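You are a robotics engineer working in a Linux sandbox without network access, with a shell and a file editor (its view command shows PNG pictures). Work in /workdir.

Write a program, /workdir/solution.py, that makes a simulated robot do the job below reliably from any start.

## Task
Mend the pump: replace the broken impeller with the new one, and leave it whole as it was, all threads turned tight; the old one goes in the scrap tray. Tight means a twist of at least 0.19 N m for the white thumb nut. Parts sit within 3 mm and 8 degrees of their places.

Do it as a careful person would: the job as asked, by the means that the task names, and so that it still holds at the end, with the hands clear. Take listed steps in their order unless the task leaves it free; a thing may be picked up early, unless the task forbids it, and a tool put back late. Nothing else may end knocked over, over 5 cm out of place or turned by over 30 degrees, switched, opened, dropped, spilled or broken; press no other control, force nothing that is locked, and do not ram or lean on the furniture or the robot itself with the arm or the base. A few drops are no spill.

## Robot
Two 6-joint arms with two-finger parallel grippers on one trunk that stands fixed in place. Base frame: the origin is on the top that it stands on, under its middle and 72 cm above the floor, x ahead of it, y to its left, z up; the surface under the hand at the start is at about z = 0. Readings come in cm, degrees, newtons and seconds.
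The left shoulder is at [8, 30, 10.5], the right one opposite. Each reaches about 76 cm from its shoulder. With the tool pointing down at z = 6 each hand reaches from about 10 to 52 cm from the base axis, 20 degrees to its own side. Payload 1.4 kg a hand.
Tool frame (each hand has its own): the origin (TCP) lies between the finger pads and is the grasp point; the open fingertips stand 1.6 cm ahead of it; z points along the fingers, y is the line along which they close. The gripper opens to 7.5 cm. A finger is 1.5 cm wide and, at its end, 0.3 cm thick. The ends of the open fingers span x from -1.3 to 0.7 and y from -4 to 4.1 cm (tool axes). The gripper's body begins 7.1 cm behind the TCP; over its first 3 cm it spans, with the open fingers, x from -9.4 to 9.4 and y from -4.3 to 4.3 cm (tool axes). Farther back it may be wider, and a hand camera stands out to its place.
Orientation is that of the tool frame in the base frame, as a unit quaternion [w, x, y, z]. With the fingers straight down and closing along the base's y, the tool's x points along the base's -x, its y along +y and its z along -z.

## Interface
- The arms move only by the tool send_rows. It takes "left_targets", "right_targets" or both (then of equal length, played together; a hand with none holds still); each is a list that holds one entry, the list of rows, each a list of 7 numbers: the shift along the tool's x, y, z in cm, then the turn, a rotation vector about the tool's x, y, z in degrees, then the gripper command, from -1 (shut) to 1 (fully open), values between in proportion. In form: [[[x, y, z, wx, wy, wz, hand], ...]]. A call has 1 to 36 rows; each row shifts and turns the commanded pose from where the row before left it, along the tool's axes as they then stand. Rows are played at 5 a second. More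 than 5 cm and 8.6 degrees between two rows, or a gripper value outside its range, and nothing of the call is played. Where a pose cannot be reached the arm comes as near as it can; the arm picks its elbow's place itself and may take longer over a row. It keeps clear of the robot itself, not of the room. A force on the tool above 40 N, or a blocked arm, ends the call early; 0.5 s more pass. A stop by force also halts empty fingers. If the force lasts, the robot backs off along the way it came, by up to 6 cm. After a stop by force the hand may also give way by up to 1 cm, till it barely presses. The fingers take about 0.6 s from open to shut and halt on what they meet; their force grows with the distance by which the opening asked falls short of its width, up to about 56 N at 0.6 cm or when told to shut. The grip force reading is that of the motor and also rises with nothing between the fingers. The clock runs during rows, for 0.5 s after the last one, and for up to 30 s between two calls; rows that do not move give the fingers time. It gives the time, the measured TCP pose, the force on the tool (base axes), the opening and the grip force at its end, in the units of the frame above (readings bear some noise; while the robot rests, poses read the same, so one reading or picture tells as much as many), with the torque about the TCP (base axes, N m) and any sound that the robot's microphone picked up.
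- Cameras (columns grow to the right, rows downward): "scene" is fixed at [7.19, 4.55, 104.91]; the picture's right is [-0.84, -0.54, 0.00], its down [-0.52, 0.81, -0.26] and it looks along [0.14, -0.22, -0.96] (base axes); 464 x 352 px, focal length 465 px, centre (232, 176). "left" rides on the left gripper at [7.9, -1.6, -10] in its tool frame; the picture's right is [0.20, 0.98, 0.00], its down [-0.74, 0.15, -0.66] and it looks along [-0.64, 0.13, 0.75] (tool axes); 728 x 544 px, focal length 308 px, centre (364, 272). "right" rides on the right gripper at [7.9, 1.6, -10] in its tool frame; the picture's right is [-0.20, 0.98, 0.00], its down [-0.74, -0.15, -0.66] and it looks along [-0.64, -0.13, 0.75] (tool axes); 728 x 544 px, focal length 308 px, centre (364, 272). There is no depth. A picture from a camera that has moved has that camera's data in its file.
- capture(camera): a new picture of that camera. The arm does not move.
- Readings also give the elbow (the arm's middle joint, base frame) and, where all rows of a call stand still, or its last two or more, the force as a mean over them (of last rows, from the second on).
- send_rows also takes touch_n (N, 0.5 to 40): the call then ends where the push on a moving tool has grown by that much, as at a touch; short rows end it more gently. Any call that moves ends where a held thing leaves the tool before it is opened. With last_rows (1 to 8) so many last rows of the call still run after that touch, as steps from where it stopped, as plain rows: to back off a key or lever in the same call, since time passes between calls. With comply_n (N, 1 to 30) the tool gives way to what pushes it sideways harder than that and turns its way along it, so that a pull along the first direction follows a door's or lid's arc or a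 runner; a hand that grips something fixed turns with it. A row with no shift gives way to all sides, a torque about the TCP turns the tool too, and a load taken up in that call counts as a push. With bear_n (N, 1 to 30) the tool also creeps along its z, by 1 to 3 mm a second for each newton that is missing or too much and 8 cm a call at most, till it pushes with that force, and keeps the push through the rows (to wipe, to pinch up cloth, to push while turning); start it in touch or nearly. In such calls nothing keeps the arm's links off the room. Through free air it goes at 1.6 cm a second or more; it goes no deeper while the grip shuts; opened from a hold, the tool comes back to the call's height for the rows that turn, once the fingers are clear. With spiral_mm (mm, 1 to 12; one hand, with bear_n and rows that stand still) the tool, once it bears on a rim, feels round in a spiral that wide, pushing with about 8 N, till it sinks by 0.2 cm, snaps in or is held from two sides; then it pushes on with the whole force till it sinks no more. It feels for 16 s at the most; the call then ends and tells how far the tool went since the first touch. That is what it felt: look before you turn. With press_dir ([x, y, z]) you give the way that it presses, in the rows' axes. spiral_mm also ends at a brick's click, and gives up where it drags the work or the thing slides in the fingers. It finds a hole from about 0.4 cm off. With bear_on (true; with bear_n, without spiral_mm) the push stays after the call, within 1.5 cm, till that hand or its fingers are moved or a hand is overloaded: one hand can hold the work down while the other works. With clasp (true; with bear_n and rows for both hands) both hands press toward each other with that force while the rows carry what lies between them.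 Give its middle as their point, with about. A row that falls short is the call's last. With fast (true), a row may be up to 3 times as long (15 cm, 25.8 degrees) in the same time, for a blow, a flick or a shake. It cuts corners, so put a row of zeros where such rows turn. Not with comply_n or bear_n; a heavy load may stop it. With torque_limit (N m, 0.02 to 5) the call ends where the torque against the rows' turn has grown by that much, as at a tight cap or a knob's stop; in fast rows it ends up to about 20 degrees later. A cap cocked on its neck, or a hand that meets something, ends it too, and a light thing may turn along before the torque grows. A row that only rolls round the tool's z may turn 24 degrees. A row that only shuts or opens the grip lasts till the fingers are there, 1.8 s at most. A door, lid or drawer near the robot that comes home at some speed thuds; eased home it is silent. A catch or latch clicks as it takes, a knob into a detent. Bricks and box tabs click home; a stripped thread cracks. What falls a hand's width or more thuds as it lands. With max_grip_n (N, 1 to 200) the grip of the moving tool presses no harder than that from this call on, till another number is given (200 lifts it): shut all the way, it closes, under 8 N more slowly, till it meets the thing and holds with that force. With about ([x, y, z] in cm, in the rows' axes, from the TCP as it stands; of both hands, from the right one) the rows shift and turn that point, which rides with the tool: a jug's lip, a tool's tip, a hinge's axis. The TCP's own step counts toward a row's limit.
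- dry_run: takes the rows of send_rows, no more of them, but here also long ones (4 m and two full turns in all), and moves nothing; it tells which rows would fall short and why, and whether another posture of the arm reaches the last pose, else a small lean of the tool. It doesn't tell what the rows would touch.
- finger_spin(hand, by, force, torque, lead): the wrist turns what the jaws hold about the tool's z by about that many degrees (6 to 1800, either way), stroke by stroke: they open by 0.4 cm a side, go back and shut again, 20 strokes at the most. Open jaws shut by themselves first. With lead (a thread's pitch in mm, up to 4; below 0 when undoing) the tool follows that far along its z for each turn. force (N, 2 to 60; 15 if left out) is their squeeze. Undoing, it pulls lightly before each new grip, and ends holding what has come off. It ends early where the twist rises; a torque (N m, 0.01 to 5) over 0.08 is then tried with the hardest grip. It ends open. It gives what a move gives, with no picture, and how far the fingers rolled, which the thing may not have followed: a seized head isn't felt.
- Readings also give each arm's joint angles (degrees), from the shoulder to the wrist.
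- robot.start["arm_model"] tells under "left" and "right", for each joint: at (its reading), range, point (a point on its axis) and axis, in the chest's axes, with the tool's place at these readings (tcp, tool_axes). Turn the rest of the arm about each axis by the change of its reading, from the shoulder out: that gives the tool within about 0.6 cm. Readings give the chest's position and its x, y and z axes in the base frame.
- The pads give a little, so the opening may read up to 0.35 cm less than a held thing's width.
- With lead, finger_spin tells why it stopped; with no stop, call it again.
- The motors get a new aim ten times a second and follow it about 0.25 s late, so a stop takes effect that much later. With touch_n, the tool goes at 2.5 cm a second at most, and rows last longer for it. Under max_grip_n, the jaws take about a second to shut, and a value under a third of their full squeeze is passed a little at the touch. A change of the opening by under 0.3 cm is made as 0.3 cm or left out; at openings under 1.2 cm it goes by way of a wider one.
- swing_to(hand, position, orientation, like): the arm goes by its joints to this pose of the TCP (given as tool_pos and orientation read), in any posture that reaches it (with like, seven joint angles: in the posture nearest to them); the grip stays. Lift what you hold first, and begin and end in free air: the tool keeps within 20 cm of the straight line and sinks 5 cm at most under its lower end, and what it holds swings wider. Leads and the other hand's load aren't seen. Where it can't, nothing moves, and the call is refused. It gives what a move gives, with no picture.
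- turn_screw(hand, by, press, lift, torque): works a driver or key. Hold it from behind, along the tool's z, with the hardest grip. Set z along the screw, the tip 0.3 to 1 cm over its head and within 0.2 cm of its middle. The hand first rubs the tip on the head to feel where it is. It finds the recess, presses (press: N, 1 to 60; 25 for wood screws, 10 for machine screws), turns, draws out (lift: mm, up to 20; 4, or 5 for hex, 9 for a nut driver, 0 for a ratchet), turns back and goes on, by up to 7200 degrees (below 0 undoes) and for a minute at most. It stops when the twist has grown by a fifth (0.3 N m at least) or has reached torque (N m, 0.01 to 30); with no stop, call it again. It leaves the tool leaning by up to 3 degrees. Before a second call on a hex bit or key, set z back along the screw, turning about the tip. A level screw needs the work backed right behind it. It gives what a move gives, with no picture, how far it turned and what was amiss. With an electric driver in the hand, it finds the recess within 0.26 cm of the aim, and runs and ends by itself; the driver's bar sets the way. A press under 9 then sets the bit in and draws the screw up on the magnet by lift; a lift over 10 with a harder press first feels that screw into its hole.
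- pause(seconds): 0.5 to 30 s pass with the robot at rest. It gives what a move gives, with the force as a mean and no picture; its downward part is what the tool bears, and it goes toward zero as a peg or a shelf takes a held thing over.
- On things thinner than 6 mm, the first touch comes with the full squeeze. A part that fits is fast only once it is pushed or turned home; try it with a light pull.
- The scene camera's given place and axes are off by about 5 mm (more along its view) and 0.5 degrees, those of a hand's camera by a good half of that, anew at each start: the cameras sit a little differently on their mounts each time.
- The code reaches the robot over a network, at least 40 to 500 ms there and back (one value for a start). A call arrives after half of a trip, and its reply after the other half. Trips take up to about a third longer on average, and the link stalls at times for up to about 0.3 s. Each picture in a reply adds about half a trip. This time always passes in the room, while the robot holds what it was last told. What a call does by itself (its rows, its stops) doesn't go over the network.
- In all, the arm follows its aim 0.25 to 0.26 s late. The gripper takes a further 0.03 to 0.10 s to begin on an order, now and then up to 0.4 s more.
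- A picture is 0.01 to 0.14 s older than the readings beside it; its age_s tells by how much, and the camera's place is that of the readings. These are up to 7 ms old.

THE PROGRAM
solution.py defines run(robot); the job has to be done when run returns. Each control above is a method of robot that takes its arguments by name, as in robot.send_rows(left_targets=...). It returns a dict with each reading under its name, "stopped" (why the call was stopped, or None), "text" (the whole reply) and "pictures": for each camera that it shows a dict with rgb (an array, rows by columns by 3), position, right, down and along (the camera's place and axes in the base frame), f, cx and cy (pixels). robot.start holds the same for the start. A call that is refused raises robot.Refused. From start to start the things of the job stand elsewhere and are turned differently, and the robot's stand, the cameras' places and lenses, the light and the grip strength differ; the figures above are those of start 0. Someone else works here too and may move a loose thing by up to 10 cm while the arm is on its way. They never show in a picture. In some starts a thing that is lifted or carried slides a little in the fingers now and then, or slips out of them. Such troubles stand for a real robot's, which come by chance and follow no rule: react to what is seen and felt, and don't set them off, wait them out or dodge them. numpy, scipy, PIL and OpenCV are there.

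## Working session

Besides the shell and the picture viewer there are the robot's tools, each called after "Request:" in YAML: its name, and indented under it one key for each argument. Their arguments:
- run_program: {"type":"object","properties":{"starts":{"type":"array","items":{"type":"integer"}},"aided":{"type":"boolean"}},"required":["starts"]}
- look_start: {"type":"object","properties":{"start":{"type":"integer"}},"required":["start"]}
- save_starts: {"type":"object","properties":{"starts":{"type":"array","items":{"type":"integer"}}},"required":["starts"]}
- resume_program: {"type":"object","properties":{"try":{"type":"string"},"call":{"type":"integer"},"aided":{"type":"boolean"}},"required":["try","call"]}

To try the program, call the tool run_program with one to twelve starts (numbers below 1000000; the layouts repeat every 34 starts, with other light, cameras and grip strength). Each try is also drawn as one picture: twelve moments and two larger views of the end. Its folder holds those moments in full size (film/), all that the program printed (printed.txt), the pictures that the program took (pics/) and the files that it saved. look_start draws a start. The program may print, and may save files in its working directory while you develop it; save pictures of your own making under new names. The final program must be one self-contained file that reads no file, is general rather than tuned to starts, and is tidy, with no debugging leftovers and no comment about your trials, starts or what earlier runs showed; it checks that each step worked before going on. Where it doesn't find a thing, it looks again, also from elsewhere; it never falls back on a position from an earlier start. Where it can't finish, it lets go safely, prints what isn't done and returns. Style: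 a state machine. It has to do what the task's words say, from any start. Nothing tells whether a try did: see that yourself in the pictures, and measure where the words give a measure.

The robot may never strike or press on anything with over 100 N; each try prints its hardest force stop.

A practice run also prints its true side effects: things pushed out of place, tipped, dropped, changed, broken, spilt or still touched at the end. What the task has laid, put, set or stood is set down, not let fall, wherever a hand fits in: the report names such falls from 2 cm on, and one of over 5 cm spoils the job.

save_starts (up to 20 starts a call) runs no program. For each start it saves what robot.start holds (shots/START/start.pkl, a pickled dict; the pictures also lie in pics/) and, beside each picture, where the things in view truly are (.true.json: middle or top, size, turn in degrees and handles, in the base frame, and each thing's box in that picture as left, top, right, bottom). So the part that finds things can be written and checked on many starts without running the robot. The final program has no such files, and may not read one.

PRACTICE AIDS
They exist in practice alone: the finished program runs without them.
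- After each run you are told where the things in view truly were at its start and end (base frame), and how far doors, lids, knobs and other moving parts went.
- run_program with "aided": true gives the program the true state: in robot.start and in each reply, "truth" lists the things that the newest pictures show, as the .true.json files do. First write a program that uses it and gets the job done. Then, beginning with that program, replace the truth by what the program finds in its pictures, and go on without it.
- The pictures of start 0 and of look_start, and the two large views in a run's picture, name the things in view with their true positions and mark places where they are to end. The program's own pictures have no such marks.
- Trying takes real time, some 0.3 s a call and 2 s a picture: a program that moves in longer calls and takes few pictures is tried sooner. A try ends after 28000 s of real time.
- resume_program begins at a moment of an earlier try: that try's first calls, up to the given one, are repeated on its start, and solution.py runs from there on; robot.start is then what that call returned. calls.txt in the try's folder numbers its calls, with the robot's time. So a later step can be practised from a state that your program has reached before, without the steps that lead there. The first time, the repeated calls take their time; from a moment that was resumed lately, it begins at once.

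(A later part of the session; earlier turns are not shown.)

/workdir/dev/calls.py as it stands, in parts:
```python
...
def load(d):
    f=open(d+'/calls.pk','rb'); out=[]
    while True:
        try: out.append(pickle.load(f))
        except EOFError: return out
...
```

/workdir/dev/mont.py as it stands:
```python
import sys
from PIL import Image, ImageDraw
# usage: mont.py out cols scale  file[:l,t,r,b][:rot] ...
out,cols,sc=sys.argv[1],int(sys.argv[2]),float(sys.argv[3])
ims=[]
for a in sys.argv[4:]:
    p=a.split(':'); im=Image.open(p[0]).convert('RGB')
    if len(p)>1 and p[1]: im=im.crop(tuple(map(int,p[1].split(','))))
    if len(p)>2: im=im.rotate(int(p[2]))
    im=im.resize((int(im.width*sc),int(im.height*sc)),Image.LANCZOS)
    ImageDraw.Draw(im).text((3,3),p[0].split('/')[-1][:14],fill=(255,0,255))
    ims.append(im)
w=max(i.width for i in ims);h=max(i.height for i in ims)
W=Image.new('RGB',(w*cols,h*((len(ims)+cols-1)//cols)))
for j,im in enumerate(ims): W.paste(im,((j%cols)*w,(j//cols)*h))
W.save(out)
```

```bash
cd /workdir && for s in 469 415 459; do echo "#### $s"; awk '/DROP \(.cap/{f=1} f' runs/032_start$s/log.txt | grep -v "firm\|route" | cut -c1-250 | head -46; done
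```

```text
#### 469
DROP ('cap', 'out', 0) (26.59 -7.45 13.43 | 0.8 -0.4 48.4)
  #200 t=581.8 dropped (26.59 -7.45 13.43 | 0.8 -0.4 48.4) lag=[-0.05 -0.   -0.07] F=[-2.9 -1.7 -1.7] Tz=0.0 gap=0.0   | body[26.0,-7.7,5.2]y-43t0 cap[26.0,-7.7,10.4]y-37t0 bro[26.0,-7.8,8.0]y-43t0
take_off_cap: the cap slipped out of the fingers
== back_off #200 t=581.8
== put_in_order #201 t=583.0
  #204   made out [(0.59, 0.5, 90, array([ 22., -11.])), (0.52, 0.5, 90, array([ 23.1, -12. ])), (0.35, 0.1, 180, array([ 43.4, -19. ])), (0.35, 0.1, 180, array([ 43.4, -19. ])), (0.44, 0.5, 90, array([ 22.1, -11. ])), (0.44, 0.5, 90, array([24.6, -9
  #204   warmth [-0.75 -0.73 -0.71]
  #204   warmth [-0.74 -0.73 -0.72]
  #204   warmth [-0.05 -0.01  0.02]
  #204 pic search
  #206   made out [(0.68, 0.5, 90, array([ 30.9, -13.6])), (0.63, 0.5, 90, array([ 29.8, -12.6])), (0.47, 0.27, 180, array([16.5,  6.1])), (0.47, 0.27, 180, array([16.5,  6.1])), (0.47, 0.27, 180, array([16.5,  6.1])), (0.44, 0.24, 90, array([16. ,  
  #206   warmth [-0.81 -0.72 -0.67]
  #206   warmth [-0.81 -0.72 -0.67]
  #206   warmth [-0.81 -0.72 -0.67]
  #206   warmth [-0.78 -0.77 -0.75]
  #206 pic search
  #208   made out [(0.57, 0.5, 90, array([26.8, -2.8])), (0.57, 0.5, 90, array([ 27. , -12.5])), (0.52, 0.5, 90, array([ 27.7, -11.2])), (0.5, 0.5, 90, array([ 21.6, -12.4])), (0.5, 0.5, 90, array([ 21.6, -12.4])), (0.4, 0.16, 180, array([ 34.6, -16.
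  #208   warmth [-0.84 -0.81 -0.77]
  #208 pic search
  #210   made out [(0.53, 0.5, 90, array([-0.8,  6.2])), (0.53, 0.5, 90, array([-0.9,  6.2])), (0.52, 0.5, 90, array([-0.8,  6.2])), (0.43, 0.5, 90, array([21.6, -7.3])), (0.36, 0.34, 180, array([16.8,  5.8])), (0.36, 0.34, 180, array([16.8,  5.8]))]
  #210   warmth [-0.76 -0.72 -0.62]
  #210   warmth [-0.76 -0.72 -0.62]
  #210   warmth [-0.76 -0.72 -0.62]
  #210   warmth [-0.79 -0.77 -0.77]
  #210   warmth [-0.67 -0.67 -0.66]
  #210 pic search
  #212   made out [(0.57, 0.5, 90, array([52.3,  5.4])), (0.57, 0.5, 90, array([ 41.5, -20.5])), (0.52, 0.5, 90, array([52. ,  6.9])), (0.5, 0.5, 90, array([52. ,  6.9])), (0.4, 0.08, 180, array([ 35. , -15.9])), (0.4, 0.08, 180, array([ 35. , -15.9]
  #212   warmth [-0.76 -0.76 -0.76]
  #212   warmth [-0.65 -0.64 -0.6 ]
  #212   warmth [-0.76 -0.76 -0.75]
  #212   warmth [-0.76 -0.76 -0.75]
  #212   warmth [-0.64 -0.63 -0.62]
  #212   warmth [-0.85 -0.85 -0.79]
  #212 pic search
  #214   made out [(0.62, 0.5, 90, array([17.9, -9.2])), (0.58, 0.5, 90, array([26.6, -5.9])), (0.54, 0.54, 180, array([26.3, -1.5])), (0.53, 0.5, 90, array([30.4, -7.2])), (0.42, 0.5, 90, array([21.9, -4.7])), (0.39, 0.5, 90, array([21.3, -4.7]))]
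  #214   warmth [-0.24 -0.05  0.01]
  #214   warmth [-0.84 -0.52 -0.36]
  #214   warmth [-0.18 -0.16 -0.1 ]
  #214   warmth [-0.83 -0.78 -0.71]
  #214   warmth [-0.75 -0.7  -0.37]
  #214 pic search
  #216   made out [(0.45, 0.5, 90, array([28.5,  0.3])), (0.38, 0.35, 90, array([15.8,  6.6])), (0.37, 0.33, 90, array([15.7,  6.5])), (0.36, 0.35, 90, array([15.7,  6.6])), (0.38, 0.5, 90, array([30.3,  0.3])), (0.37, 0.5, 0, array([29.2,  0.1]))]
  #216 pic search
  #218   made out [(0.4, 0.18, 180, array([ 43.5, -19.3])), (0.4, 0.18, 180, array([ 43.5, -19.3])), (0.44, 0.5, 90, array([ 26.3, -30.2])), (0.44, 0.5, 90, array([ 26.3, -30.2])), (0.41, 0.5, 90, array([ 43.6, -18.4])), (0.4, 0.5, 90, array([ 27.8, 
  #218   warmth [-0.78 -0.77 -0.71]
  #218   warmth [-0.78 -0.77 -0.71]
#### 415
DROP ('cap', 'in', 2.5) (31.30 -15.16 13.39 | 0.2 0.1 30.5)
  #229 t=582.9 dropped (31.30 -15.16 13.39 | 0.2 0.1 30.5) lag=[-0.12 -0.1   0.06] F=[2.  1.4 2. ] Tz=-0.01 gap=0.0   | body[29.3,-14.6,5.2]y-124t0 new[29.2,-14.6,8.0]y-124t0 cap[31.8,-14.6,7.6]y155t90
fit_cap: the cap slipped out of the fingers
== back_off #229 t=582.9
== put_in_order #230 t=584.0
  #233   made out [(0.45, 0.5, 90, array([ 32.2, -14.1])), (0.45, 0.5, 0, array([ 32. , -14.5])), (0.45, 0.5, 0, array([ 32. , -14.5])), (0.44, 0.5, 90, array([30.7, -2.9])), (0.45, 0.53, 180, array([32.9, -9.3])), (0.43, 0.5, 90, array([ 31.8, -17.2
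  #233   warmth [0.93 1.04 1.13]
  #233 see search 0.56 n=54 (32.18 -14.11 7.93 | 90.0 -90.0 -115.0) | body[29.3,-14.6,5.2]y-124t0 cap[31.8,-14.6,7.6]y155t90
  #235   made out [(0.5, 0.5, 90, array([ 23.6, -18.5])), (0.44, 0.5, 90, array([ 32.5, -14. ])), (0.44, 0.5, 90, array([ 32.5, -14. ])), (0.44, 0.5, 90, array([ 26.5, -20.4])), (0.43, 0.5, 90, array([ 26.5, -19.1])), (0.43, 0.5, 90, array([ 26.5, -1
  #235   warmth [0.75 0.95 1.05]
  #235 see search 0.58 n=55 (32.52 -13.99 8.11 | 90.0 -90.0 -119.3) | cap[31.8,-14.6,7.6]y155t90
  #235 retrieve (np.float64(45.00283112839121), 42, 7, -89.22124072205153, -38, 234, array([ 43.5, -29.5]))
  #238   made out [(0.54, 0.57, 90, array([ 31.4, -15.2])), (0.42, 0.5, 90, array([ 31. , -14.2])), (0.4, 0.5, 90, array([ 32.1, -13.9])), (0.39, 0.5, 0, array([ 32. , -14.3])), (0.36, 0.5, 90, array([ 30., -13.]))]
  #238   warmth [1.   1.15 1.33]
  #238 see cap 0.66 n=64 (31.43 -15.20 7.98 | -90.0 90.0 62.3) | body[29.3,-14.6,5.2]y-124t0 new[29.2,-14.6,8.0]y-124t0 cap[31.8,-14.6,7.6]y155t90
  #238 retrieve (np.float64(62.275125762572515), 32, 5, -89.22124072205153, 37, 236, array([ 43.5, -29.5]))
  #241   warmth [1.07 1.15 1.3 ]
  #241   made out [(0.58, 0.68, 90, array([ 31.5, -15.4])), (0.49, 0.5, 90, array([ 31.9, -14.3])), (0.42, 0.5, 90, array([ 31., -17.])), (0.39, 0.5, 0, array([ 31.9, -14.6])), (0.38, 0.5, 90, array([ 32.4, -15. ])), (0.34, 1.04, 180, array([ 31.8, -
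  #241   warmth [1.07 1.15 1.31]
  #241 see cap 0.67 n=63 (31.46 -15.36 8.05 | -90.0 90.0 63.3) | body[29.3,-14.6,5.2]y-124t0 new[29.2,-14.6,8.0]y-124t0 cap[31.8,-14.6,7.6]y155t90
put_in_order: the right arm was stopped: stopped in row 9 (right hand): the force on the tool passed its limit at 47 N (the readings are from after the stop); the commanded pose is now the measured one
== back_off #242 t=614.8
== put_in_order #244 t=618.1
  #244 retrieve (np.float64(43.348618180633395), 27, 7, -89.22124072205153, 37, 291, array([ 43.5, -29.5]))
  #247   warmth [0.98 1.13 1.33]
  #247   made out [(0.56, 0.62, 90, array([ 31.3, -15.2])), (0.47, 0.5, 90, array([ 30.5, -14.7])), (0.37, 0.5, 90, array([ 32.3, -14. ])), (0.36, 0.5, 90, array([ 32.3, -14.1])), (0.34, 0.5, 90, array([ 30.1, -13.1])), (0.33, 0.5, 90, array([ 31.6, 
  #247   warmth [0.98 1.13 1.33]
  #247 see cap 0.67 n=63 (31.34 -15.24 8.00 | -90.0 90.0 63.1) | body[29.3,-14.6,5.2]y-124t0 new[29.2,-14.6,8.0]y-124t0 cap[31.8,-14.6,7.6]y154t90
  #249   made out [(0.57, 0.5, 90, array([ 30. , -14.9])), (0.49, 0.5, 90, array([ 31. , -16.1])), (0.36, 0.5, 90, array([ 34.1, -16.6])), (0.36, 0.5, 90, array([ 33.8, -17.6])), (0.32, 0.4, 90, array([ 30., -16.]))]
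  #249   warmth [0.64 0.92 1.22]
  #249 see cap 0.65 n=69 (30.05 -14.88 8.19 | 89.9 89.9 -51.3) | body[29.3,-14.6,5.2]y-124t0 new[29.3,-14.6,8.0]y-124t1 cap[31.8,-14.6,7.6]y154t90
  #250 retrieve (np.float64(-51.29920606468242), -33, 4, -89.22124072205153, 37, 142, array([ 43.5, -29.5]))
  #253   made out [(0.51, 0.5, 90, array([ 31.4, -14.8])), (0.4, 0.5, 90, array([ 31. , -14.9]))]
  #253   warmth [0.54 0.86 1.22]
  #253 see cap 0.65 n=54 (31.44 -14.81 8.05 | -90.0 89.9 64.9) | body[29.3,-14.6,5.2]y-124t0 new[29.2,-14.6,8.0]y-124t0 cap[31.8,-14.6,7.6]y153t90
  #253 retrieve (np.float64(44.91130790572272), 42, 3, -89.22124072205153, 37, 186, array([ 43.5, -29.5]))
  #256   warmth [0.99 1.15 1.32]
  #256   made out [(0.53, 0.6, 90, array([ 31.4, -15.3])), (0.35, 0.5, 90, array([ 32.4, -14. ])), (0.34, 0.5, 90, array([ 32.4, -14.6])), (0.32, 0.65, 180, array([ 30.1, -14.1]))]
  #256   warmth [1.01 1.15 1.33]
  #256 see cap 0.63 n=65 (31.42 -15.31 8.01 | -90.0 90.0 62.8) | body[29.3,-14.6,5.2]y-124t0 new[29.2,-14.6,8.0]y-124t0 cap[31.8,-14.6,7.6]y153t90
put_in_order: the right arm was stopped: stopped in row 10 (right hand): the force on the tool passed its limit at 46 N (the readings are from after the stop); the commanded pose is now the measured one
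== back_off #257 t=646.8
== put_in_order #259 t=650.3
  #259 retrieve (np.float64(42.82959111302795), 27, 6, -89.22124072205153, 37, 261, array([ 43.5, -29.5]))
  #262   warmth [0.94 1.08 1.24]
  #262   made out [(0.54, 0.5, 90, array([ 30.6, -14.7])), (0.51, 0.6, 90, array([ 31.3, -15.4])), (0.48, 0.5, 90, array([ 29.7, -13.4])), (0.39, 0.5, 90, array([ 31.9, -14.1])), (0.36, 0.5, 90, array([ 32.1, -14.3])), (0.36, 0.5, 90, array([ 31.7, -
#### 459
DROP ('cap', 'out', 6) (35.99 13.89 13.33 | -0.6 -0.6 -21.7)
  #162 t=455.1 dropped (35.99 13.89 13.33 | -0.6 -0.6 -21.7) lag=[-0.11  0.19 -0.04] F=[-3.8  1.6 -2.4] Tz=-0.04 gap=0.0  {'heard': 'thud'} | 
take_off_cap: the cap slipped out of the fingers
== back_off #162 t=455.1
== put_in_order #163 t=456.5
  #166   made out [(0.58, 0.22, 180, array([39.4, 12.2])), (0.58, 0.22, 180, array([39.4, 12.2])), (0.58, 0.22, 180, array([39.4, 12.2])), (0.62, 0.5, 90, array([32.3, 13.4])), (0.57, 0.5, 90, array([35.5, 11.7])), (0.55, 0.5, 90, array([35.1, 11.9])
  #166   warmth [0.44 0.54 0.77]
  #166 see search 0.80 n=60 (39.36 12.23 1.59 | -0.0 0.0 -116.4) | cap[39.0,12.5,1.6]y-115t180
  #168   made out [(0.74, 0.22, 180, array([39.1, 12.7])), (0.69, 0.5, 90, array([51.8,  2.2])), (0.61, 0.23, 180, array([39.4, 12.9])), (0.62, 0.5, 90, array([51.7,  0.6])), (0.47, 0.4, 180, array([36.1, 24.6])), (0.44, 0.5, 0, array([39.2, 12.7]))]
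  #168   warmth [0.72 0.82 0.98]
  #168 see search 0.98 n=54 (39.14 12.66 2.50 | -0.0 0.0 -116.4) | cap[39.0,12.5,1.6]y-115t180
  #175 fingers (0.79, array([ 0.04,  0.2 , -0.19]))
  #175 retrieve (np.float64(72.17228072828385), 42, 0, 138.50434231557566, -28, 111, array([33. ,  0.5]))
  #179   warmth [0.94 1.19 1.39]
  #179   made out [(0.61, 0.45, 180, array([39.3, 11.8])), (0.51, 0.5, 90, array([38.4, 11.8])), (0.47, 0.5, 90, array([39.8, 11.3])), (0.46, 0.5, 90, array([39.5, 12.3])), (0.43, 0.5, 0, array([39.4, 12.1]))]
  #179   warmth [0.99 1.19 1.39]
  #179 see cap 0.80 n=65 (39.28 11.75 2.28 | -0.0 -0.0 -63.8) | cap[39.0,12.5,1.6]y-115t180
  #181   made out []
  #181 pic cap
put_in_order: the cap is not where it was
== back_off #181 t=481.2
== put_in_order #183 t=481.2
put_in_order: the right arm was stopped: right hand out of reach, approached as far as the arm can
== back_off #185 t=481.2
== put_in_order #187 t=481.2
put_in_order: the right arm was stopped: right hand out of reach, approached as far as the arm can
== back_off #189 t=481.2
== put_in_order #191 t=481.2
put_in_order: the right arm was stopped: right hand out of reach, approached as far as the arm can
== back_off #193 t=481.2
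== put_in_order #194 t=481.2
put_in_order: the right arm was stopped: right hand out of reach, approached as far as the arm can
== back_off #196 t=481.2
== put_in_order #198 t=481.2
put_in_order: the right arm was stopped: right hand out of reach, approached as far as the arm can
== give_up #200 t=481.2
Stopped at take_off_cap. Not done: thumb nut 1, thumb nut 2, thumb nut 3, cover, cap, old impeller, new impeller.
```

```bash
cd /workdir && cat dev/calls.py; python3 dev/calls.py runs/032_start459 176 186 | cut -c1-420; python3 - <<'EOF'
import pickle
f=open('runs/032_start459/calls.pk','rb')
while True:
    try: n,name,k,o,p=pickle.load(f)
    except EOFError: break
    if 179<=n<=185 and name=='send_rows':
        print(n,{a:b for a,b in k.items() if 'targets' not in a},k['right_targets'][0][:3],o['right_joint angles'],o['right_tool_pos'],[ (a,b) for a,b in o.items() if 'reach' in a])
import pickle
s=pickle.load(open('shots/17/start.pkl','rb')); print(s['arm_model']['right']['range'])
EOF
```

```text
import pickle,sys,numpy as np
np.set_printoptions(suppress=True,precision=1,linewidth=220)
def load(d):
    f=open(d+'/calls.pk','rb'); out=[]
    while True:
        try: out.append(pickle.load(f))
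        except EOFError: return out
if __name__=='__main__':
    d,a,b=sys.argv[1],int(sys.argv[2]),int(sys.argv[3])
    for n,name,k,o,p in load(d):
        if a<=n<=b and name=='send_rows':
            s='right' if 'right_targets' in k else 'left'
            ex={x:v for x,v in o.items() if not x.startswith(('clock','left_','right_','chest','text','truth','pictures','stopped'))}
            print(n,o['clock'],s[0],len(k[s+'_targets'][0]),{x:v for x,v in k.items() if 'targets' not in x},o[s+'_tool_pos'],np.array(o[s+'_joint angles'])[[0,1,3,4,5,6]],o[s+'_force'],o[s+'_finger_gap'],(o['stopped'] or '')[:60],str(ex)[:200] if ex else '')
176 507.0 r 1 {} [26.62, -41.85, 14.95] [-29.8   2.7  96.4  81.3  90.3   0.3] [-0.3, -0.1, 0.0] 4.2  {"right joints allow a turn about the tool's z of": [120.0, -120.0]}
177 514.9 r 36 {'fast': True} [36.08, 4.56, 5.33] [ 48.9  41.4  63.6  62.7  84.2 -22.1] [4.6, 5.1, 1.0] 4.2  {"right joints allow a turn about the tool's z of": [140.0, -90.0]}
178 516.2 r 3 {'fast': True} [36.14, 4.7, 5.36] [ 49.   41.3  63.6  62.4  84.2 -22.1] [3.9, 3.6, 0.7] 4.2  {"right joints allow a turn about the tool's z of": [140.0, -90.0]}
180 520.6 r 14 {} [38.72, 10.91, 3.03] [ 47.9  34.1  88.6  18.6  74.2 -18.9] [-2.4, -2.7, 1.0] 4.2  {"right joints allow a turn about the tool's z of": [140.0, -100.0]}
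182 522.1 r 1 {} [39.19, 10.87, 3.16] [ 47.7  34.1  88.6  17.9  74.9 -19. ] [1.3, -1.3, 2.3] 5.68  {"right joints allow a turn about the tool's z of": [140.0, -100.0]}
183 527.7 r 25 {'touch_n': 15} [39.15, 11.11, 14.09] [ 47.7  31.   68.2  41.1  74.3 -19.1] [-1.5, -2.5, -1.8] 5.68  {"right joints allow a turn about the tool's z of": [140.0, -100.0]}
184 529.8 r 1 {} [39.16, 11.09, 14.1] [ 47.8  31.   68.3  41.1  74.5 -19.1] [1.3, 0.6, 0.8] 7.52  {"right joints allow a turn about the tool's z of": [140.0, -100.0]}
185 532.0 r 18 {'fast': True} [39.31, 11.8, 14.68] [ 49.7  55.4  19.1  77.3  79.4 -19.6] [-2.2, -2.3, 0.0] 7.52  {'right hand out of reach, approached as far as the arm can': "row 2 (row 2: the arm can't take that pose from this posture; short by 0.7 cm and 13.0 degrees)", "right joints allow a turn about the to
186 532.9 r 1 {} [39.1, 11.55, 14.49] [ 49.7  55.8  18.5  78.5  79.4 -19.6] [-0.4, 0.0, 1.3] 7.52  {"right joints allow a turn about the tool's z of": [0.0, -100.0]}
180 {} [[-0.92, -0.06, 0.3, -0.0, -3.86, -0.0, 0.12], [-0.89, -0.05, 0.36, -0.0, -3.85, -0.0, 0.12], [-0.87, -0.06, 0.43, -0.0, -3.86, -0.0, 0.12]] [47.9, 34.1, 0.0, 88.6, 18.6, 74.2, -18.9] [38.72, 10.91, 3.03] []
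182 {} [[0.0, 0.0, 0.0, 0.0, 0.0, 0.0, 0.52]] [47.7, 34.1, 0.0, 88.6, 17.9, 74.9, -19.0] [39.19, 10.87, 3.16] []
183 {'touch_n': 15} [[-0.32, -0.01, -0.36, 0.04, 0.01, -0.02, 0.52], [-0.32, -0.01, -0.36, 0.05, 0.0, -0.01, 0.52], [-0.32, -0.01, -0.36, 0.04, 0.01, -0.02, 0.52]] [47.7, 31.0, 0.0, 68.2, 41.1, 74.3, -19.1] [39.15, 11.11, 14.09] []
184 {} [[0.0, 0.0, 0.0, 0.0, 0.0, 0.0, 1.0]] [47.8, 31.0, 0.0, 68.3, 41.1, 74.5, -19.1] [39.16, 11.09, 14.1] []
185 {'fast': True} [[-0.46, 0.04, 0.18, -0.57, 13.42, -0.03, 1.0], [-0.5, 0.04, 0.06, -0.57, 13.43, -0.04, 1.0], [0.0, 0.0, 0.0, 0.0, 0.0, 0.0, 1.0]] [49.7, 55.4, 0.0, 19.1, 77.3, 79.4, -19.6] [39.31, 11.8, 14.68] [('right hand out of reach, approached as far as the arm can', "row 2 (row 2: the arm can't take that pose from this posture; short by 0.7 cm and 13.0 degrees)")]
[[-148.0, 173.0], [-88.0, 118.0], [0.0, 0.0], [2.0, 175.0], [-88.0, 88.0], [2.0, 178.0], [-118.0, 118.0]]
```

```bash
cd /workdir && for f in runs/0*/log.txt; do awk -v f=$f '/^DROP/{d=NR} /^== /{st=$2} /dropped \(/{ if (NR-d>1||d==0) print f, st, $0 } / slid \(/{print f, st, $0}' $f; done | sed 's/runs\///; s/\/log.txt//; s/lag=.*gap=/gap=/; s/stopped in //' | cut -c1-230; ls -d runs/0*| wc -l
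```

```text
017_start26 take_off_nut   #110 t=362.2 dropped (11.99 -2.39 3.02 | -0.4 0.0 -159.7) gap=0.0 row 16 (left hand): the held thing left the tool; the comma  | 
018_start7 fit_cap   #234 slid (0.48, 0.65, array([ 0.65, -0.22,  0.39,  0.86, -1.68, -0.  ]))
019_start7 t1   #198 slid (0.36, 0.5, array([ 0.01,  0.04,  0.37,  4.99, -2.04,  0.01]))
022_start340 take_off_nut   #112 slid (0.42, 0.56, array([ 0.53, -0.35,  2.06, 10.03, 25.82, -0.05]))
022_start340 put_in_order   #262 slid (0.43, 0.69, array([-0.05,  0.34, -0.37, -3.12,  0.15,  0.  ]))
022_start340 screw_on_nut   #330 slid (0.34, 0.62, array([ 0.45, -0.15, -0.44,  0.85, -0.1 ,  0.01]))
022_start340 screw_on_nut   #474 slid (0.32, 0.49, array([-0.02,  0.08,  0.05,  0.43,  4.3 , -0.02]))
022_start340 put_in_order   #476 slid (0.3, 0.45, array([-0.13,  0.11,  0.11,  1.24,  4.64, -0.02]))
022_start340 put_in_order   #545 slid (0.3, 0.68, array([ 1.  ,  0.06,  2.49,  9.74, 23.1 ,  0.03]))
022_start340 screw_on_nut   #560 slid (0.33, 0.51, array([-0.  ,  0.03, -0.11,  1.21,  3.89,  0.  ]))
022_start340 put_in_order   #563 slid (0.32, 0.66, array([ 1.32, -0.08,  1.65, 10.51, 26.32, -0.  ]))
022_start340 screw_on_nut   #578 slid (0.34, 0.55, array([ 0.04,  0.03, -0.1 ,  1.48,  4.44, -0.  ]))
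022_start340 put_in_order   #581 slid (0.32, 0.62, array([ 1.27,  0.08,  1.69, 10.56, 26.59, -0.03]))
022_start342 take_off_nut   #84 slid (0.45, 0.63, array([ 0.47, -0.51,  2.98,  0.28, 25.01,  0.06]))
022_start343 screw_on_nut   #406 slid (0.43, 0.52, array([-0.04,  0.12,  0.15,  0.82,  4.19, -0.04]))
022_start344 take_off_nut   #68 slid (0.34, 0.6, array([ 0.42, -0.  ,  0.29, -1.45, -1.61,  0.02]))
022_start349 take_off_nut   #61 t=187.9 dropped (21.82 -6.19 13.65 | -0.2 1.0 59.7) gap=0.0 row 10 (right hand): the held thing left the tool; the comm  | body[20.3,-4.4,5.2]y-125t0 cover[21.2,-5.0,10.0]y-125t0 cap[20.3,-4.4,10.3]
022_start353 fit_cap   #243 slid (0.47, 0.72, array([-0.27,  0.43, -0.38, -1.04, -0.15,  0.  ]))
022_start353 fit_cap   #260 slid (0.4, 0.6, array([-0.11,  0.23, -0.45, -0.64, -1.47,  0.  ]))
022_start353 fit_cap   #296 slid (0.34, 0.65, array([-0.2 ,  0.39, -0.4 , -1.07, -2.88, -0.  ]))
022_start353 fit_cap   #313 slid (0.51, 0.76, array([-0.24,  0.35, -0.37, -1.23, -0.41,  0.  ]))
022_start353 fit_cap   #355 slid (0.3, 0.54, array([-0.14,  0.22, -0.37, -3.31, -2.35, -0.05]))
022_start353 fit_cap   #372 slid (0.36, 0.64, array([-0.26,  0.28, -0.48, -0.43, -1.33, -0.  ]))
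022_start353 fit_cap   #394 slid (0.46, 0.7, array([-0.3 ,  0.29, -0.34, -1.14, -1.23, -0.  ]))
022_start372 take_off_nut   #140 slid (0.43, 0.57, array([ 0.52,  0.19,  2.67, -2.54, 26.13, -0.01]))
022_start372 take_off_cover   #157 slid (0.16, 0.68, array([ 0.1 ,  0.07, -1.46,  0.56, -1.07, -0.33]))
022_start372 take_off_cover   #159 slid (0.12, 0.71, array([ 0.08,  0.07, -1.46,  0.42, -1.02, -0.31]))
022_start372 scrap_old_impeller   #203 slid (0.38, 0.47, array([-0.04, -0.01, -0.26,  2.32, -4.82, -0.02]))
022_start372 fit_cover   #271 t=657.7 dropped (31.55 -15.68 12.06 | 0.3 -0.2 28.3) gap=0.0 row 8 (right hand): the held thing left the tool; the comma  | 
022_start372 screw_on_nut   #387 t=882.8 dropped (15.89 0.17 13.45 | 0.1 0.3 127.2) gap=0.0 row 9 (right hand): the held thing left the tool; the comma  | 
022_start373 take_off_nut   #113 slid (0.39, 0.58, array([ 0.62,  0.2 ,  1.84,  2.83, 27.94, -0.01]))
026_start342 take_off_nut   #83 t=271.8 dropped (28.58 -8.30 2.79 | 0.5 -0.6 -99.1) gap=0.0 row 18 (left hand): the held thing left the tool; the comma  | nut[27.9,-7.7,0.8]y-112t0
026_start384 take_off_nut   #136 slid (0.43, 0.53, array([  0.46,   0.42,   0.52, -18.46,  26.85,  -0.04]))
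026_start60 fit_cover   #239 slid (0.3, 0.57, array([ 0.07, -0.03,  0.09, -6.47, -8.08,  3.18]))
026_start60 put_in_order   #242 slid (0.31, 0.58, array([ 0.01, -0.1 ,  0.11, -9.58, -0.25,  3.14]))
029_start428 take_off_nut   #169 t=494.2 dropped (35.79 -30.90 6.19 | -0.3 0.5 -1.4) gap=0.0 row 19 (right hand): the held thing left the tool; the comm  | 
029_start432 fetch_spare   #29 t=81.5 dropped (17.79 -0.80 4.04 | 0.1 0.2 -69.1) gap=0.0 row 22 (left hand): the held thing left the tool; the comma {'heard': 'thud'} | 
032_start443 screw_on_nut   #347 t=920.9 dropped (31.07 -5.61 12.71 | 0.5 -0.2 93.9) gap=0.0 row 5 (right hand): the held thing left the tool; the comma  | nut[30.9,-5.7,1.8]y-163t1
032_start467 fit_cap   #248 t=667.6 dropped (29.41 -10.91 13.36 | -0.2 0.1 49.5) gap=0.0 row 11 (right hand): the held thing left the tool; the comm {'heard': 'thud'} | body[27.3,-12.8,5.2]y-89t0 new[27.3,-12.8,8.0]y-150t0
032_start470 fit_cover   #310 slid (0.39, 0.51, array([-0.03, -0.03,  0.04, -3.05,  2.63,  0.22]))
102
```

```bash
cd /workdir && for s in 471 462 455; do echo "#### $s"; awk '/DROP \(.cover/{f=1} f' runs/032_start$s/log.txt | grep -v "firm\|route\|warmth" | awk '/== take_off_cap/&&!seen{skip=1;seen=1} /== fit_cover/{skip=0} /== get_ready/{skip=0} !skip' | cut -c1-220 | head -32; done
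```

```text
#### 471
DROP ('cover', 'out', 4) (25.91 -2.07 14.35 | 0.6 -0.5 64.3)
  #154 t=450.6 dropped (25.91 -2.07 14.35 | 0.6 -0.5 64.3) lag=[-0.13 -0.04 -0.08] F=[-2.9 -3.2 -2.5] Tz=-0.04 gap=0.0   | 
take_off_cover: the cover slipped out of the fingers
== back_off #154 t=450.6
== put_in_order #155 t=451.6
  #158   made out [(0.94, 0.5, 40, array([49.1, -3.3])), (0.3, 0.5, 1, array([22., -5.])), (0.29, 0.5, 1, array([22., -5.])), (0.29, 0.5, 1, array([22., -5.])), (0.29, 0.5, 1, array([22., -5.])), (0.27, 0.5, 25, array([4
  #158 pic search
  #160   made out [(0.32, 0.5, 1, array([22.1, -5. ])), (0.32, 0.5, 1, array([22.2, -5. ])), (0.28, 0.5, 1, array([22.2, -5. ])), (0.24, 0.5, 19, array([22.3, -5.1])), (0.23, 0.5, 22, array([20.9,  6.1])), (0.22, 0.5, 0,
  #160 pic search
  #162   made out [(0.25, 0.5, 23, array([ 52.2, -19.7])), (0.25, 0.5, 23, array([ 52. , -19.6])), (0.25, 0.5, 23, array([ 52. , -19.6])), (0.19, 0.5, 0, array([ 49.4, -21.9])), (0.19, 0.5, 1, array([ 52.9, -18.5])), (0.
  #162 pic search
  #164   made out [(0.23, 0.5, 26, array([0.5, 3.3])), (0.23, 0.5, 30, array([-0.3,  3.7])), (0.18, 0.5, 1, array([-1.1,  6.6])), (0.17, 0.5, 22, array([ 2.3, -6.6])), (0.17, 0.5, 1, array([-1.9,  3.2])), (0.15, 0.5, 0, 
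  #164 pic search
  #166   made out [(0.4, 0.5, 27, array([-9.6, 13.1])), (0.33, 0.5, 24, array([-5.2, 10.9])), (0.28, 0.5, 25, array([ 1.1, -1.7])), (0.2, 0.5, 1, array([-5.2, 13.4])), (0.2, 0.5, 0, array([-5.3,  9.5])), (0.18, 0.5, 0, a
  #166 pic search
  #168   made out [(0.35, 0.5, 3, array([22.6, -5.9])), (0.34, 0.5, 3, array([22.6, -5.9])), (0.31, 0.5, 1, array([22.1, -5.3])), (0.22, 0.5, 1, array([21.5, -1.3])), (0.21, 0.5, 32, array([19.1, -0.9])), (0.2, 0.5, 1, a
  #168 pic search
  #170   made out [(0.26, 0.5, 20, array([42.1, 10.6])), (0.22, 0.5, 23, array([37.7, 11.5])), (0.22, 0.5, 22, array([38.6, 11.4])), (0.18, 0.5, 0, array([46.4, 11.1])), (0.17, 0.5, 1, array([38.5, 11. ])), (0.16, 0.5, 0
  #170 pic search
  #172   made out [(0.36, 0.5, 24, array([ 40. , -18.4])), (0.32, 0.5, 33, array([21.1, -4.1])), (0.24, 0.5, 23, array([23. , -4.9])), (0.24, 0.5, 0, array([ 43. , -18.1])), (0.24, 0.5, 1, array([22.1, -5. ])), (0.23, 0.
  #172 pic search
  #179   made out [(0.35, 0.5, 0, array([21.3, -5.2])), (0.35, 0.5, 0, array([21.3, -5.2])), (0.32, 0.5, 0, array([21.3, -5.2])), (0.32, 0.5, 0, array([21.3, -5.2])), (0.3, 0.5, 21, array([-7. , -5.6])), (0.25, 0.5, 23, 
  #179 pic search
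  #181   made out [(0.76, 0.5, 37, array([48.2, -5.7])), (0.76, 0.5, 37, array([47.3, -5.9])), (0.28, 0.5, 24, array([ 37.6, -19.7])), (0.19, 0.5, 0, array([51.3, -7.5])), (0.18, 0.5, 1, array([39. , 11.1])), (0.18, 0.5,
  #181 see search 0.82 n=142 (48.23 -5.71 -0.72 | 2.7 36.8 -85.5) | 
  #183   made out [(0.28, 0.5, 21, array([48.5,  9.3])), (0.25, 0.5, 23, array([49.6,  7.8])), (0.22, 0.5, 23, array([54.5,  8.6])), (0.19, 0.5, 0, array([49.4,  8.1])), (0.19, 0.5, 1, array([50.9, -8.5])), (0.16, 0.5, 1
  #183 pic search
  #185   made out [(0.35, 0.5, 30, array([18.4, -6. ])), (0.31, 0.5, 31, array([21.1, -0.7])), (0.29, 0.5, 31, array([21. , -0.3])), (0.19, 0.5, 0, array([17.9, -4.8])), (0.19, 0.5, 1, array([18.5, -6.6])), (0.19, 0.5, 0
  #185 pic search
  #187   made out [(0.87, 0.5, 31, array([ 25. , -21.1])), (0.34, 0.5, 25, array([22.6, -3.7])), (0.33, 0.5, 1, array([21.8, -5.4])), (0.32, 0.5, 1, array([21.7, -5.4])), (0.31, 0.5, 22, array([23.7, -7.3])), (0.24, 0.5,
  #187 pic search
  #189   made out [(0.36, 0.5, 30, array([ 36.2, -13. ])), (0.31, 0.5, 0, array([22. , -5.4])), (0.3, 0.5, 0, array([22. , -5.4])), (0.24, 0.5, 1, array([22. , -5.4])), (0.23, 0.5, 17, array([34.1, -9.8])), (0.16, 0.5, 0
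#### 462
DROP ('cover', 'in', 9) (28.11 -12.12 14.45 | 0.5 0.1 38.9)
  #290 t=771.7 dropped (28.11 -12.12 14.45 | 0.5 0.1 38.9) lag=[ 0.12 -0.1  -0.18] F=[1.4 1.2 1.5] Tz=0.03 gap=0.0   | 
fit_cover: the cover slipped out of the fingers
== back_off #290 t=771.7
== put_in_order #291 t=772.9
  #294   made out [(0.25, 0.5, 14, array([21.3, -8.4])), (0.25, 0.5, 26, array([ 22.4, -11.4])), (0.24, 0.5, 1, array([20.9, -8. ])), (0.22, 0.5, 2, array([20.9, -7.9])), (0.21, 0.5, 1, array([21.9, -9.5])), (0.19, 0.5, 
  #294 pic search
  #296   made out [(0.23, 0.5, 21, array([ 50.5, -22. ])), (0.2, 0.5, 21, array([ 23.6, -29.6])), (0.2, 0.5, 15, array([ 23.4, -29.8])), (0.19, 0.5, 0, array([ 47.5, -24.5])), (0.17, 0.5, 0, array([ 51.7, -21.3])), (0.17
  #296 pic search
  #298   made out [(0.37, 0.5, 0, array([21.2, -8.2])), (0.36, 0.5, 0, array([21.2, -8.2])), (0.33, 0.5, 0, array([21.2, -8.2])), (0.31, 0.5, 0, array([21.2, -8.2])), (0.29, 0.5, 4, array([ 22.4, -12.3])), (0.24, 0.5, 11
  #298 pic search
  #300   made out [(0.21, 0.5, 23, array([43. , -7.4])), (0.19, 0.5, 22, array([ 23.7, -30.4])), (0.17, 0.5, 23, array([ 21.5, -37.5])), (0.16, 0.5, 0, array([44.1, -6.4])), (0.14, 0.5, 0, array([ 23.7, -31.4])), (0.13, 
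  #300 pic search
  #302   made out [(0.27, 0.5, 9, array([20.8, -8. ])), (0.25, 0.5, 22, array([34. , -7.9])), (0.23, 0.5, 26, array([26.6, -8.6])), (0.21, 0.5, 0, array([35.6, -7.5])), (0.2, 0.5, 1, array([20.3, -8.2])), (0.19, 0.5, 1, 
  #302 pic search
  #304   made out [(0.27, 0.5, 27, array([36.8, -6. ])), (0.24, 0.5, 23, array([37. , -5.6])), (0.24, 0.5, 12, array([ 50.7, -19.2])), (0.2, 0.5, 1, array([ 48.7, -23.7])), (0.2, 0.5, 0, array([37.1, -9.1])), (0.17, 0.5,
  #304 pic search
put_in_order: the right arm was stopped: right hand out of reach, approached as far as the arm can
== back_off #305 t=830.4
== put_in_order #306 t=831.5
  #309   made out [(0.24, 0.5, 1, array([20.8, -8. ])), (0.24, 0.5, 1, array([20.4, -8.2])), (0.23, 0.5, 12, array([20.7,  2.5])), (0.21, 0.5, 20, array([21.2, -8.6])), (0.21, 0.5, 1, array([21.8, -9.5])), (0.19, 0.5, 1,
  #309 pic search
  #311   made out [(0.33, 0.5, 32, array([ 48.1, -19. ])), (0.23, 0.5, 20, array([ 51. , -22.2])), (0.22, 0.5, 24, array([ 23.7, -29.4])), (0.18, 0.5, 0, array([ 47.6, -24.6])), (0.17, 0.5, 0, array([ 51.6, -21.3])), (0.
  #311 pic search
  #313   made out [(0.36, 0.5, 0, array([21.2, -8.2])), (0.36, 0.5, 0, array([21.2, -8.2])), (0.32, 0.5, 0, array([21.2, -8.2])), (0.29, 0.5, 0, array([21.2, -8.2])), (0.26, 0.5, 25, array([21.1, -9.3])), (0.26, 0.5, 29,
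  #313 pic search
  #315   made out [(0.23, 0.5, 23, array([46.3, -5.6])), (0.19, 0.5, 20, array([ 23.6, -30.6])), (0.19, 0.5, 20, array([ 23.5, -30.1])), (0.19, 0.5, 0, array([44.2, -6.5])), (0.18, 0.5, 1, array([44.3, -6.3])), (0.16, 0.
  #315 pic search
  #317   made out [(0.29, 0.5, 9, array([20.6, -8.1])), (0.28, 0.5, 0, array([21.2, -8. ])), (0.27, 0.5, 15, array([34.4, -8.5])), (0.21, 0.5, 1, array([20.2, -8. ])), (0.21, 0.5, 0, array([35.5, -7.5])), (0.2, 0.5, 0, a
  #317 pic search
  #319   made out [(0.24, 0.5, 10, array([36.5, -9.1])), (0.22, 0.5, 13, array([35.1, -2.9])), (0.22, 0.5, 11, array([ 48.9, -19.6])), (0.17, 0.5, 0, array([ 48.2, -23.5])), (0.17, 0.5, 0, array([37.1, -9.3])), (0.16, 0.
  #319 pic search
#### 455
DROP ('cover', 'out', 0) (27.38 -11.30 14.39 | -0.4 -1.1 41.2)
  #135 t=408.8 dropped (27.38 -11.30 14.39 | -0.4 -1.1 41.2) lag=[ 0.03 -0.2  -0.08] F=[ 0.1 -1.5 -1.2] Tz=0.02 gap=0.0   | body[27.1,-11.4,5.2]y-81t0 cover[28.2,-11.2,10.0]y-82t0 cap[27.1,-11.4,10.3]y-81t0 bro[27.1,-11.
take_off_cover: the cover slipped out of the fingers
== back_off #135 t=408.8
== put_in_order #136 t=409.9
  #139   made out [(0.65, 0.5, 0, array([ 27.2, -11.5])), (0.64, 0.5, 0, array([ 27.2, -11.5])), (0.46, 0.5, 0, array([ 27.2, -11.5])), (0.2, 0.5, 0, array([44. , -9.5])), (0.19, 0.5, 0, array([ 44.8, -25.3])), (0.19, 0.
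  #139 pic search
  #141   made out [(0.65, 0.5, 0, array([ 27.2, -11.5])), (0.65, 0.5, 0, array([ 27.2, -11.5])), (0.44, 0.5, 0, array([ 27.2, -11.5])), (0.12, 0.5, 1, array([ 35.4, -20.6])), (0.11, 0.5, 0, array([ 28.5, -14.8])), (0.11,
  #141 pic search
  #143   made out [(0.68, 0.5, 0, array([ 27.3, -11.4])), (0.68, 0.5, 0, array([ 27.3, -11.4])), (0.43, 0.5, 1, array([ 27.3, -11.4])), (0.19, 0.5, 0, array([25.9, -9.9])), (0.18, 0.5, 0, array([25.8, -9.8])), (0.17, 0.5
  #143 pic search
  #145   made out [(0.31, 0.5, 17, array([ 51. , -24.2])), (0.18, 0.5, 23, array([42.5, -2.7])), (0.18, 0.5, 0, array([ 45.6, -21.8])), (0.17, 0.5, 0, array([ 45.6, -22.2])), (0.17, 0.5, 23, array([ 30. , -35.9])), (0.15
  #145 pic search
  #147   made out [(0.66, 0.5, 1, array([ 27.4, -11.4])), (0.66, 0.5, 1, array([ 27.4, -11.4])), (0.47, 0.5, 2, array([ 28.2, -11.4])), (0.25, 0.5, 0, array([ 27.7, -18.1])), (0.24, 0.5, 1, array([ 26.8, -17.9])), (0.22,
  #147 pic search
  #149   made out [(0.29, 0.5, 20, array([-5.5,  7. ])), (0.28, 0.5, 24, array([-4.6,  5.5])), (0.25, 0.5, 23, array([25.9, 16.9])), (0.18, 0.5, 0, array([-3.,  6.])), (0.18, 0.5, 0, array([-3.4,  2.8])), (0.17, 0.5, 0, 
  #149 pic search
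  #151   made out [(0.24, 0.5, 3, array([46.3, -2.5])), (0.2, 0.5, 19, array([43. , -3.5])), (0.19, 0.5, 22, array([ 43. , -16.7])), (0.15, 0.5, 0, array([42.2, -4.8])), (0.15, 0.5, 0, array([42.1, -5.3])), (0.14, 0.5, 0
  #151 pic search
  #153   made out [(0.65, 0.5, 0, array([ 27.3, -11.5])), (0.44, 0.5, 0, array([ 27.3, -11.5])), (0.44, 0.5, 0, array([ 27.3, -11.5])), (0.18, 0.5, 0, array([18.4, -1.8])), (0.17, 0.5, 0, array([21.7,  0.9])), (0.16, 0.5
  #153 pic search
  #160 fingers (0.96, array([-0.27,  0.03,  0.28]))
  #163   made out [(0.76, 0.5, 32, array([48. , -9.9])), (0.73, 0.5, 32, array([51.5, -9.4])), (0.68, 0.5, 32, array([51.5, -9.7])), (0.2, 0.5, 1, array([51.5, -6.2])), (0.2, 0.5, 0, array([ 27.9, -15.1])), (0.19, 0.5, 0
  #163 see search 0.86 n=112 (48.04 -9.85 2.93 | 20.6 25.9 -127.0) | 
  #165   made out [(0.74, 0.5, 5, array([ 26.5, -12.7])), (0.33, 0.5, 24, array([-2.9, -7.4])), (0.32, 0.5, 1, array([ 26.5, -13.6])), (0.31, 0.5, 27, array([ 3. , -0.9])), (0.2, 0.5, 1, array([ 0.3, -3.1])), (0.2, 0.5, 
  #165 pic search
  #167   made out [(0.26, 0.5, 17, array([49. ,  1.6])), (0.25, 0.5, 22, array([49.5,  0.1])), (0.21, 0.5, 18, array([26.3, 21.2])), (0.18, 0.5, 0, array([46.5, -0.5])), (0.17, 0.5, 0, array([ 42.5, -19.3])), (0.16, 0.5,
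  #167 pic search
  #169   made out [(0.75, 0.5, 4, array([ 26.7, -12.6])), (0.64, 0.5, 32, array([ 36.3, -10.2])), (0.41, 0.5, 29, array([42.2, -9.1])), (0.22, 0.5, 1, array([ 43.9, -10.4])), (0.2, 0.5, 2, array([ 28.3, -13. ])), (0.19, 
  #169 see search 0.80 n=120 (36.31 -10.23 8.80 | 20.4 27.1 -123.5) | 
  #171   made out [(0.65, 0.5, 29, array([ 27.4, -23. ])), (0.51, 0.5, 24, array([ 27.8, -22.6])), (0.44, 0.5, 21, array([ 30.6, -14.4])), (0.27, 0.5, 0, array([ 30.3, -12. ])), (0.23, 0.5, 0, array([ 30.3, -12.1])), (0.
  #171 see search 0.72 n=90 (27.44 -23.03 2.62 | 28.8 2.7 -53.9) | 
```

```bash
cd /workdir && ls runs/032_start471/film | head -20; python3 dev/mont.py /tmp/m.png 3 0.7 runs/032_start471/v158_search.png runs/032_start471/v160_search.png runs/032_start471/v170_search.png runs/032_start462/v294_search.png runs/032_start462/v298_search.png runs/032_start462/v302_search.png runs/032_start455/v163_search.png runs/032_start455/v169_search.png runs/032_start455/v171_search.png
```

```text
00_0s.png
01_39s.png
02_66s.png
03_111s.png
04_141s.png
05_213s.png
06_274s.png
07_385s.png
08_495s.png
09_696s.png
10_816s.png
11_939s.png
```

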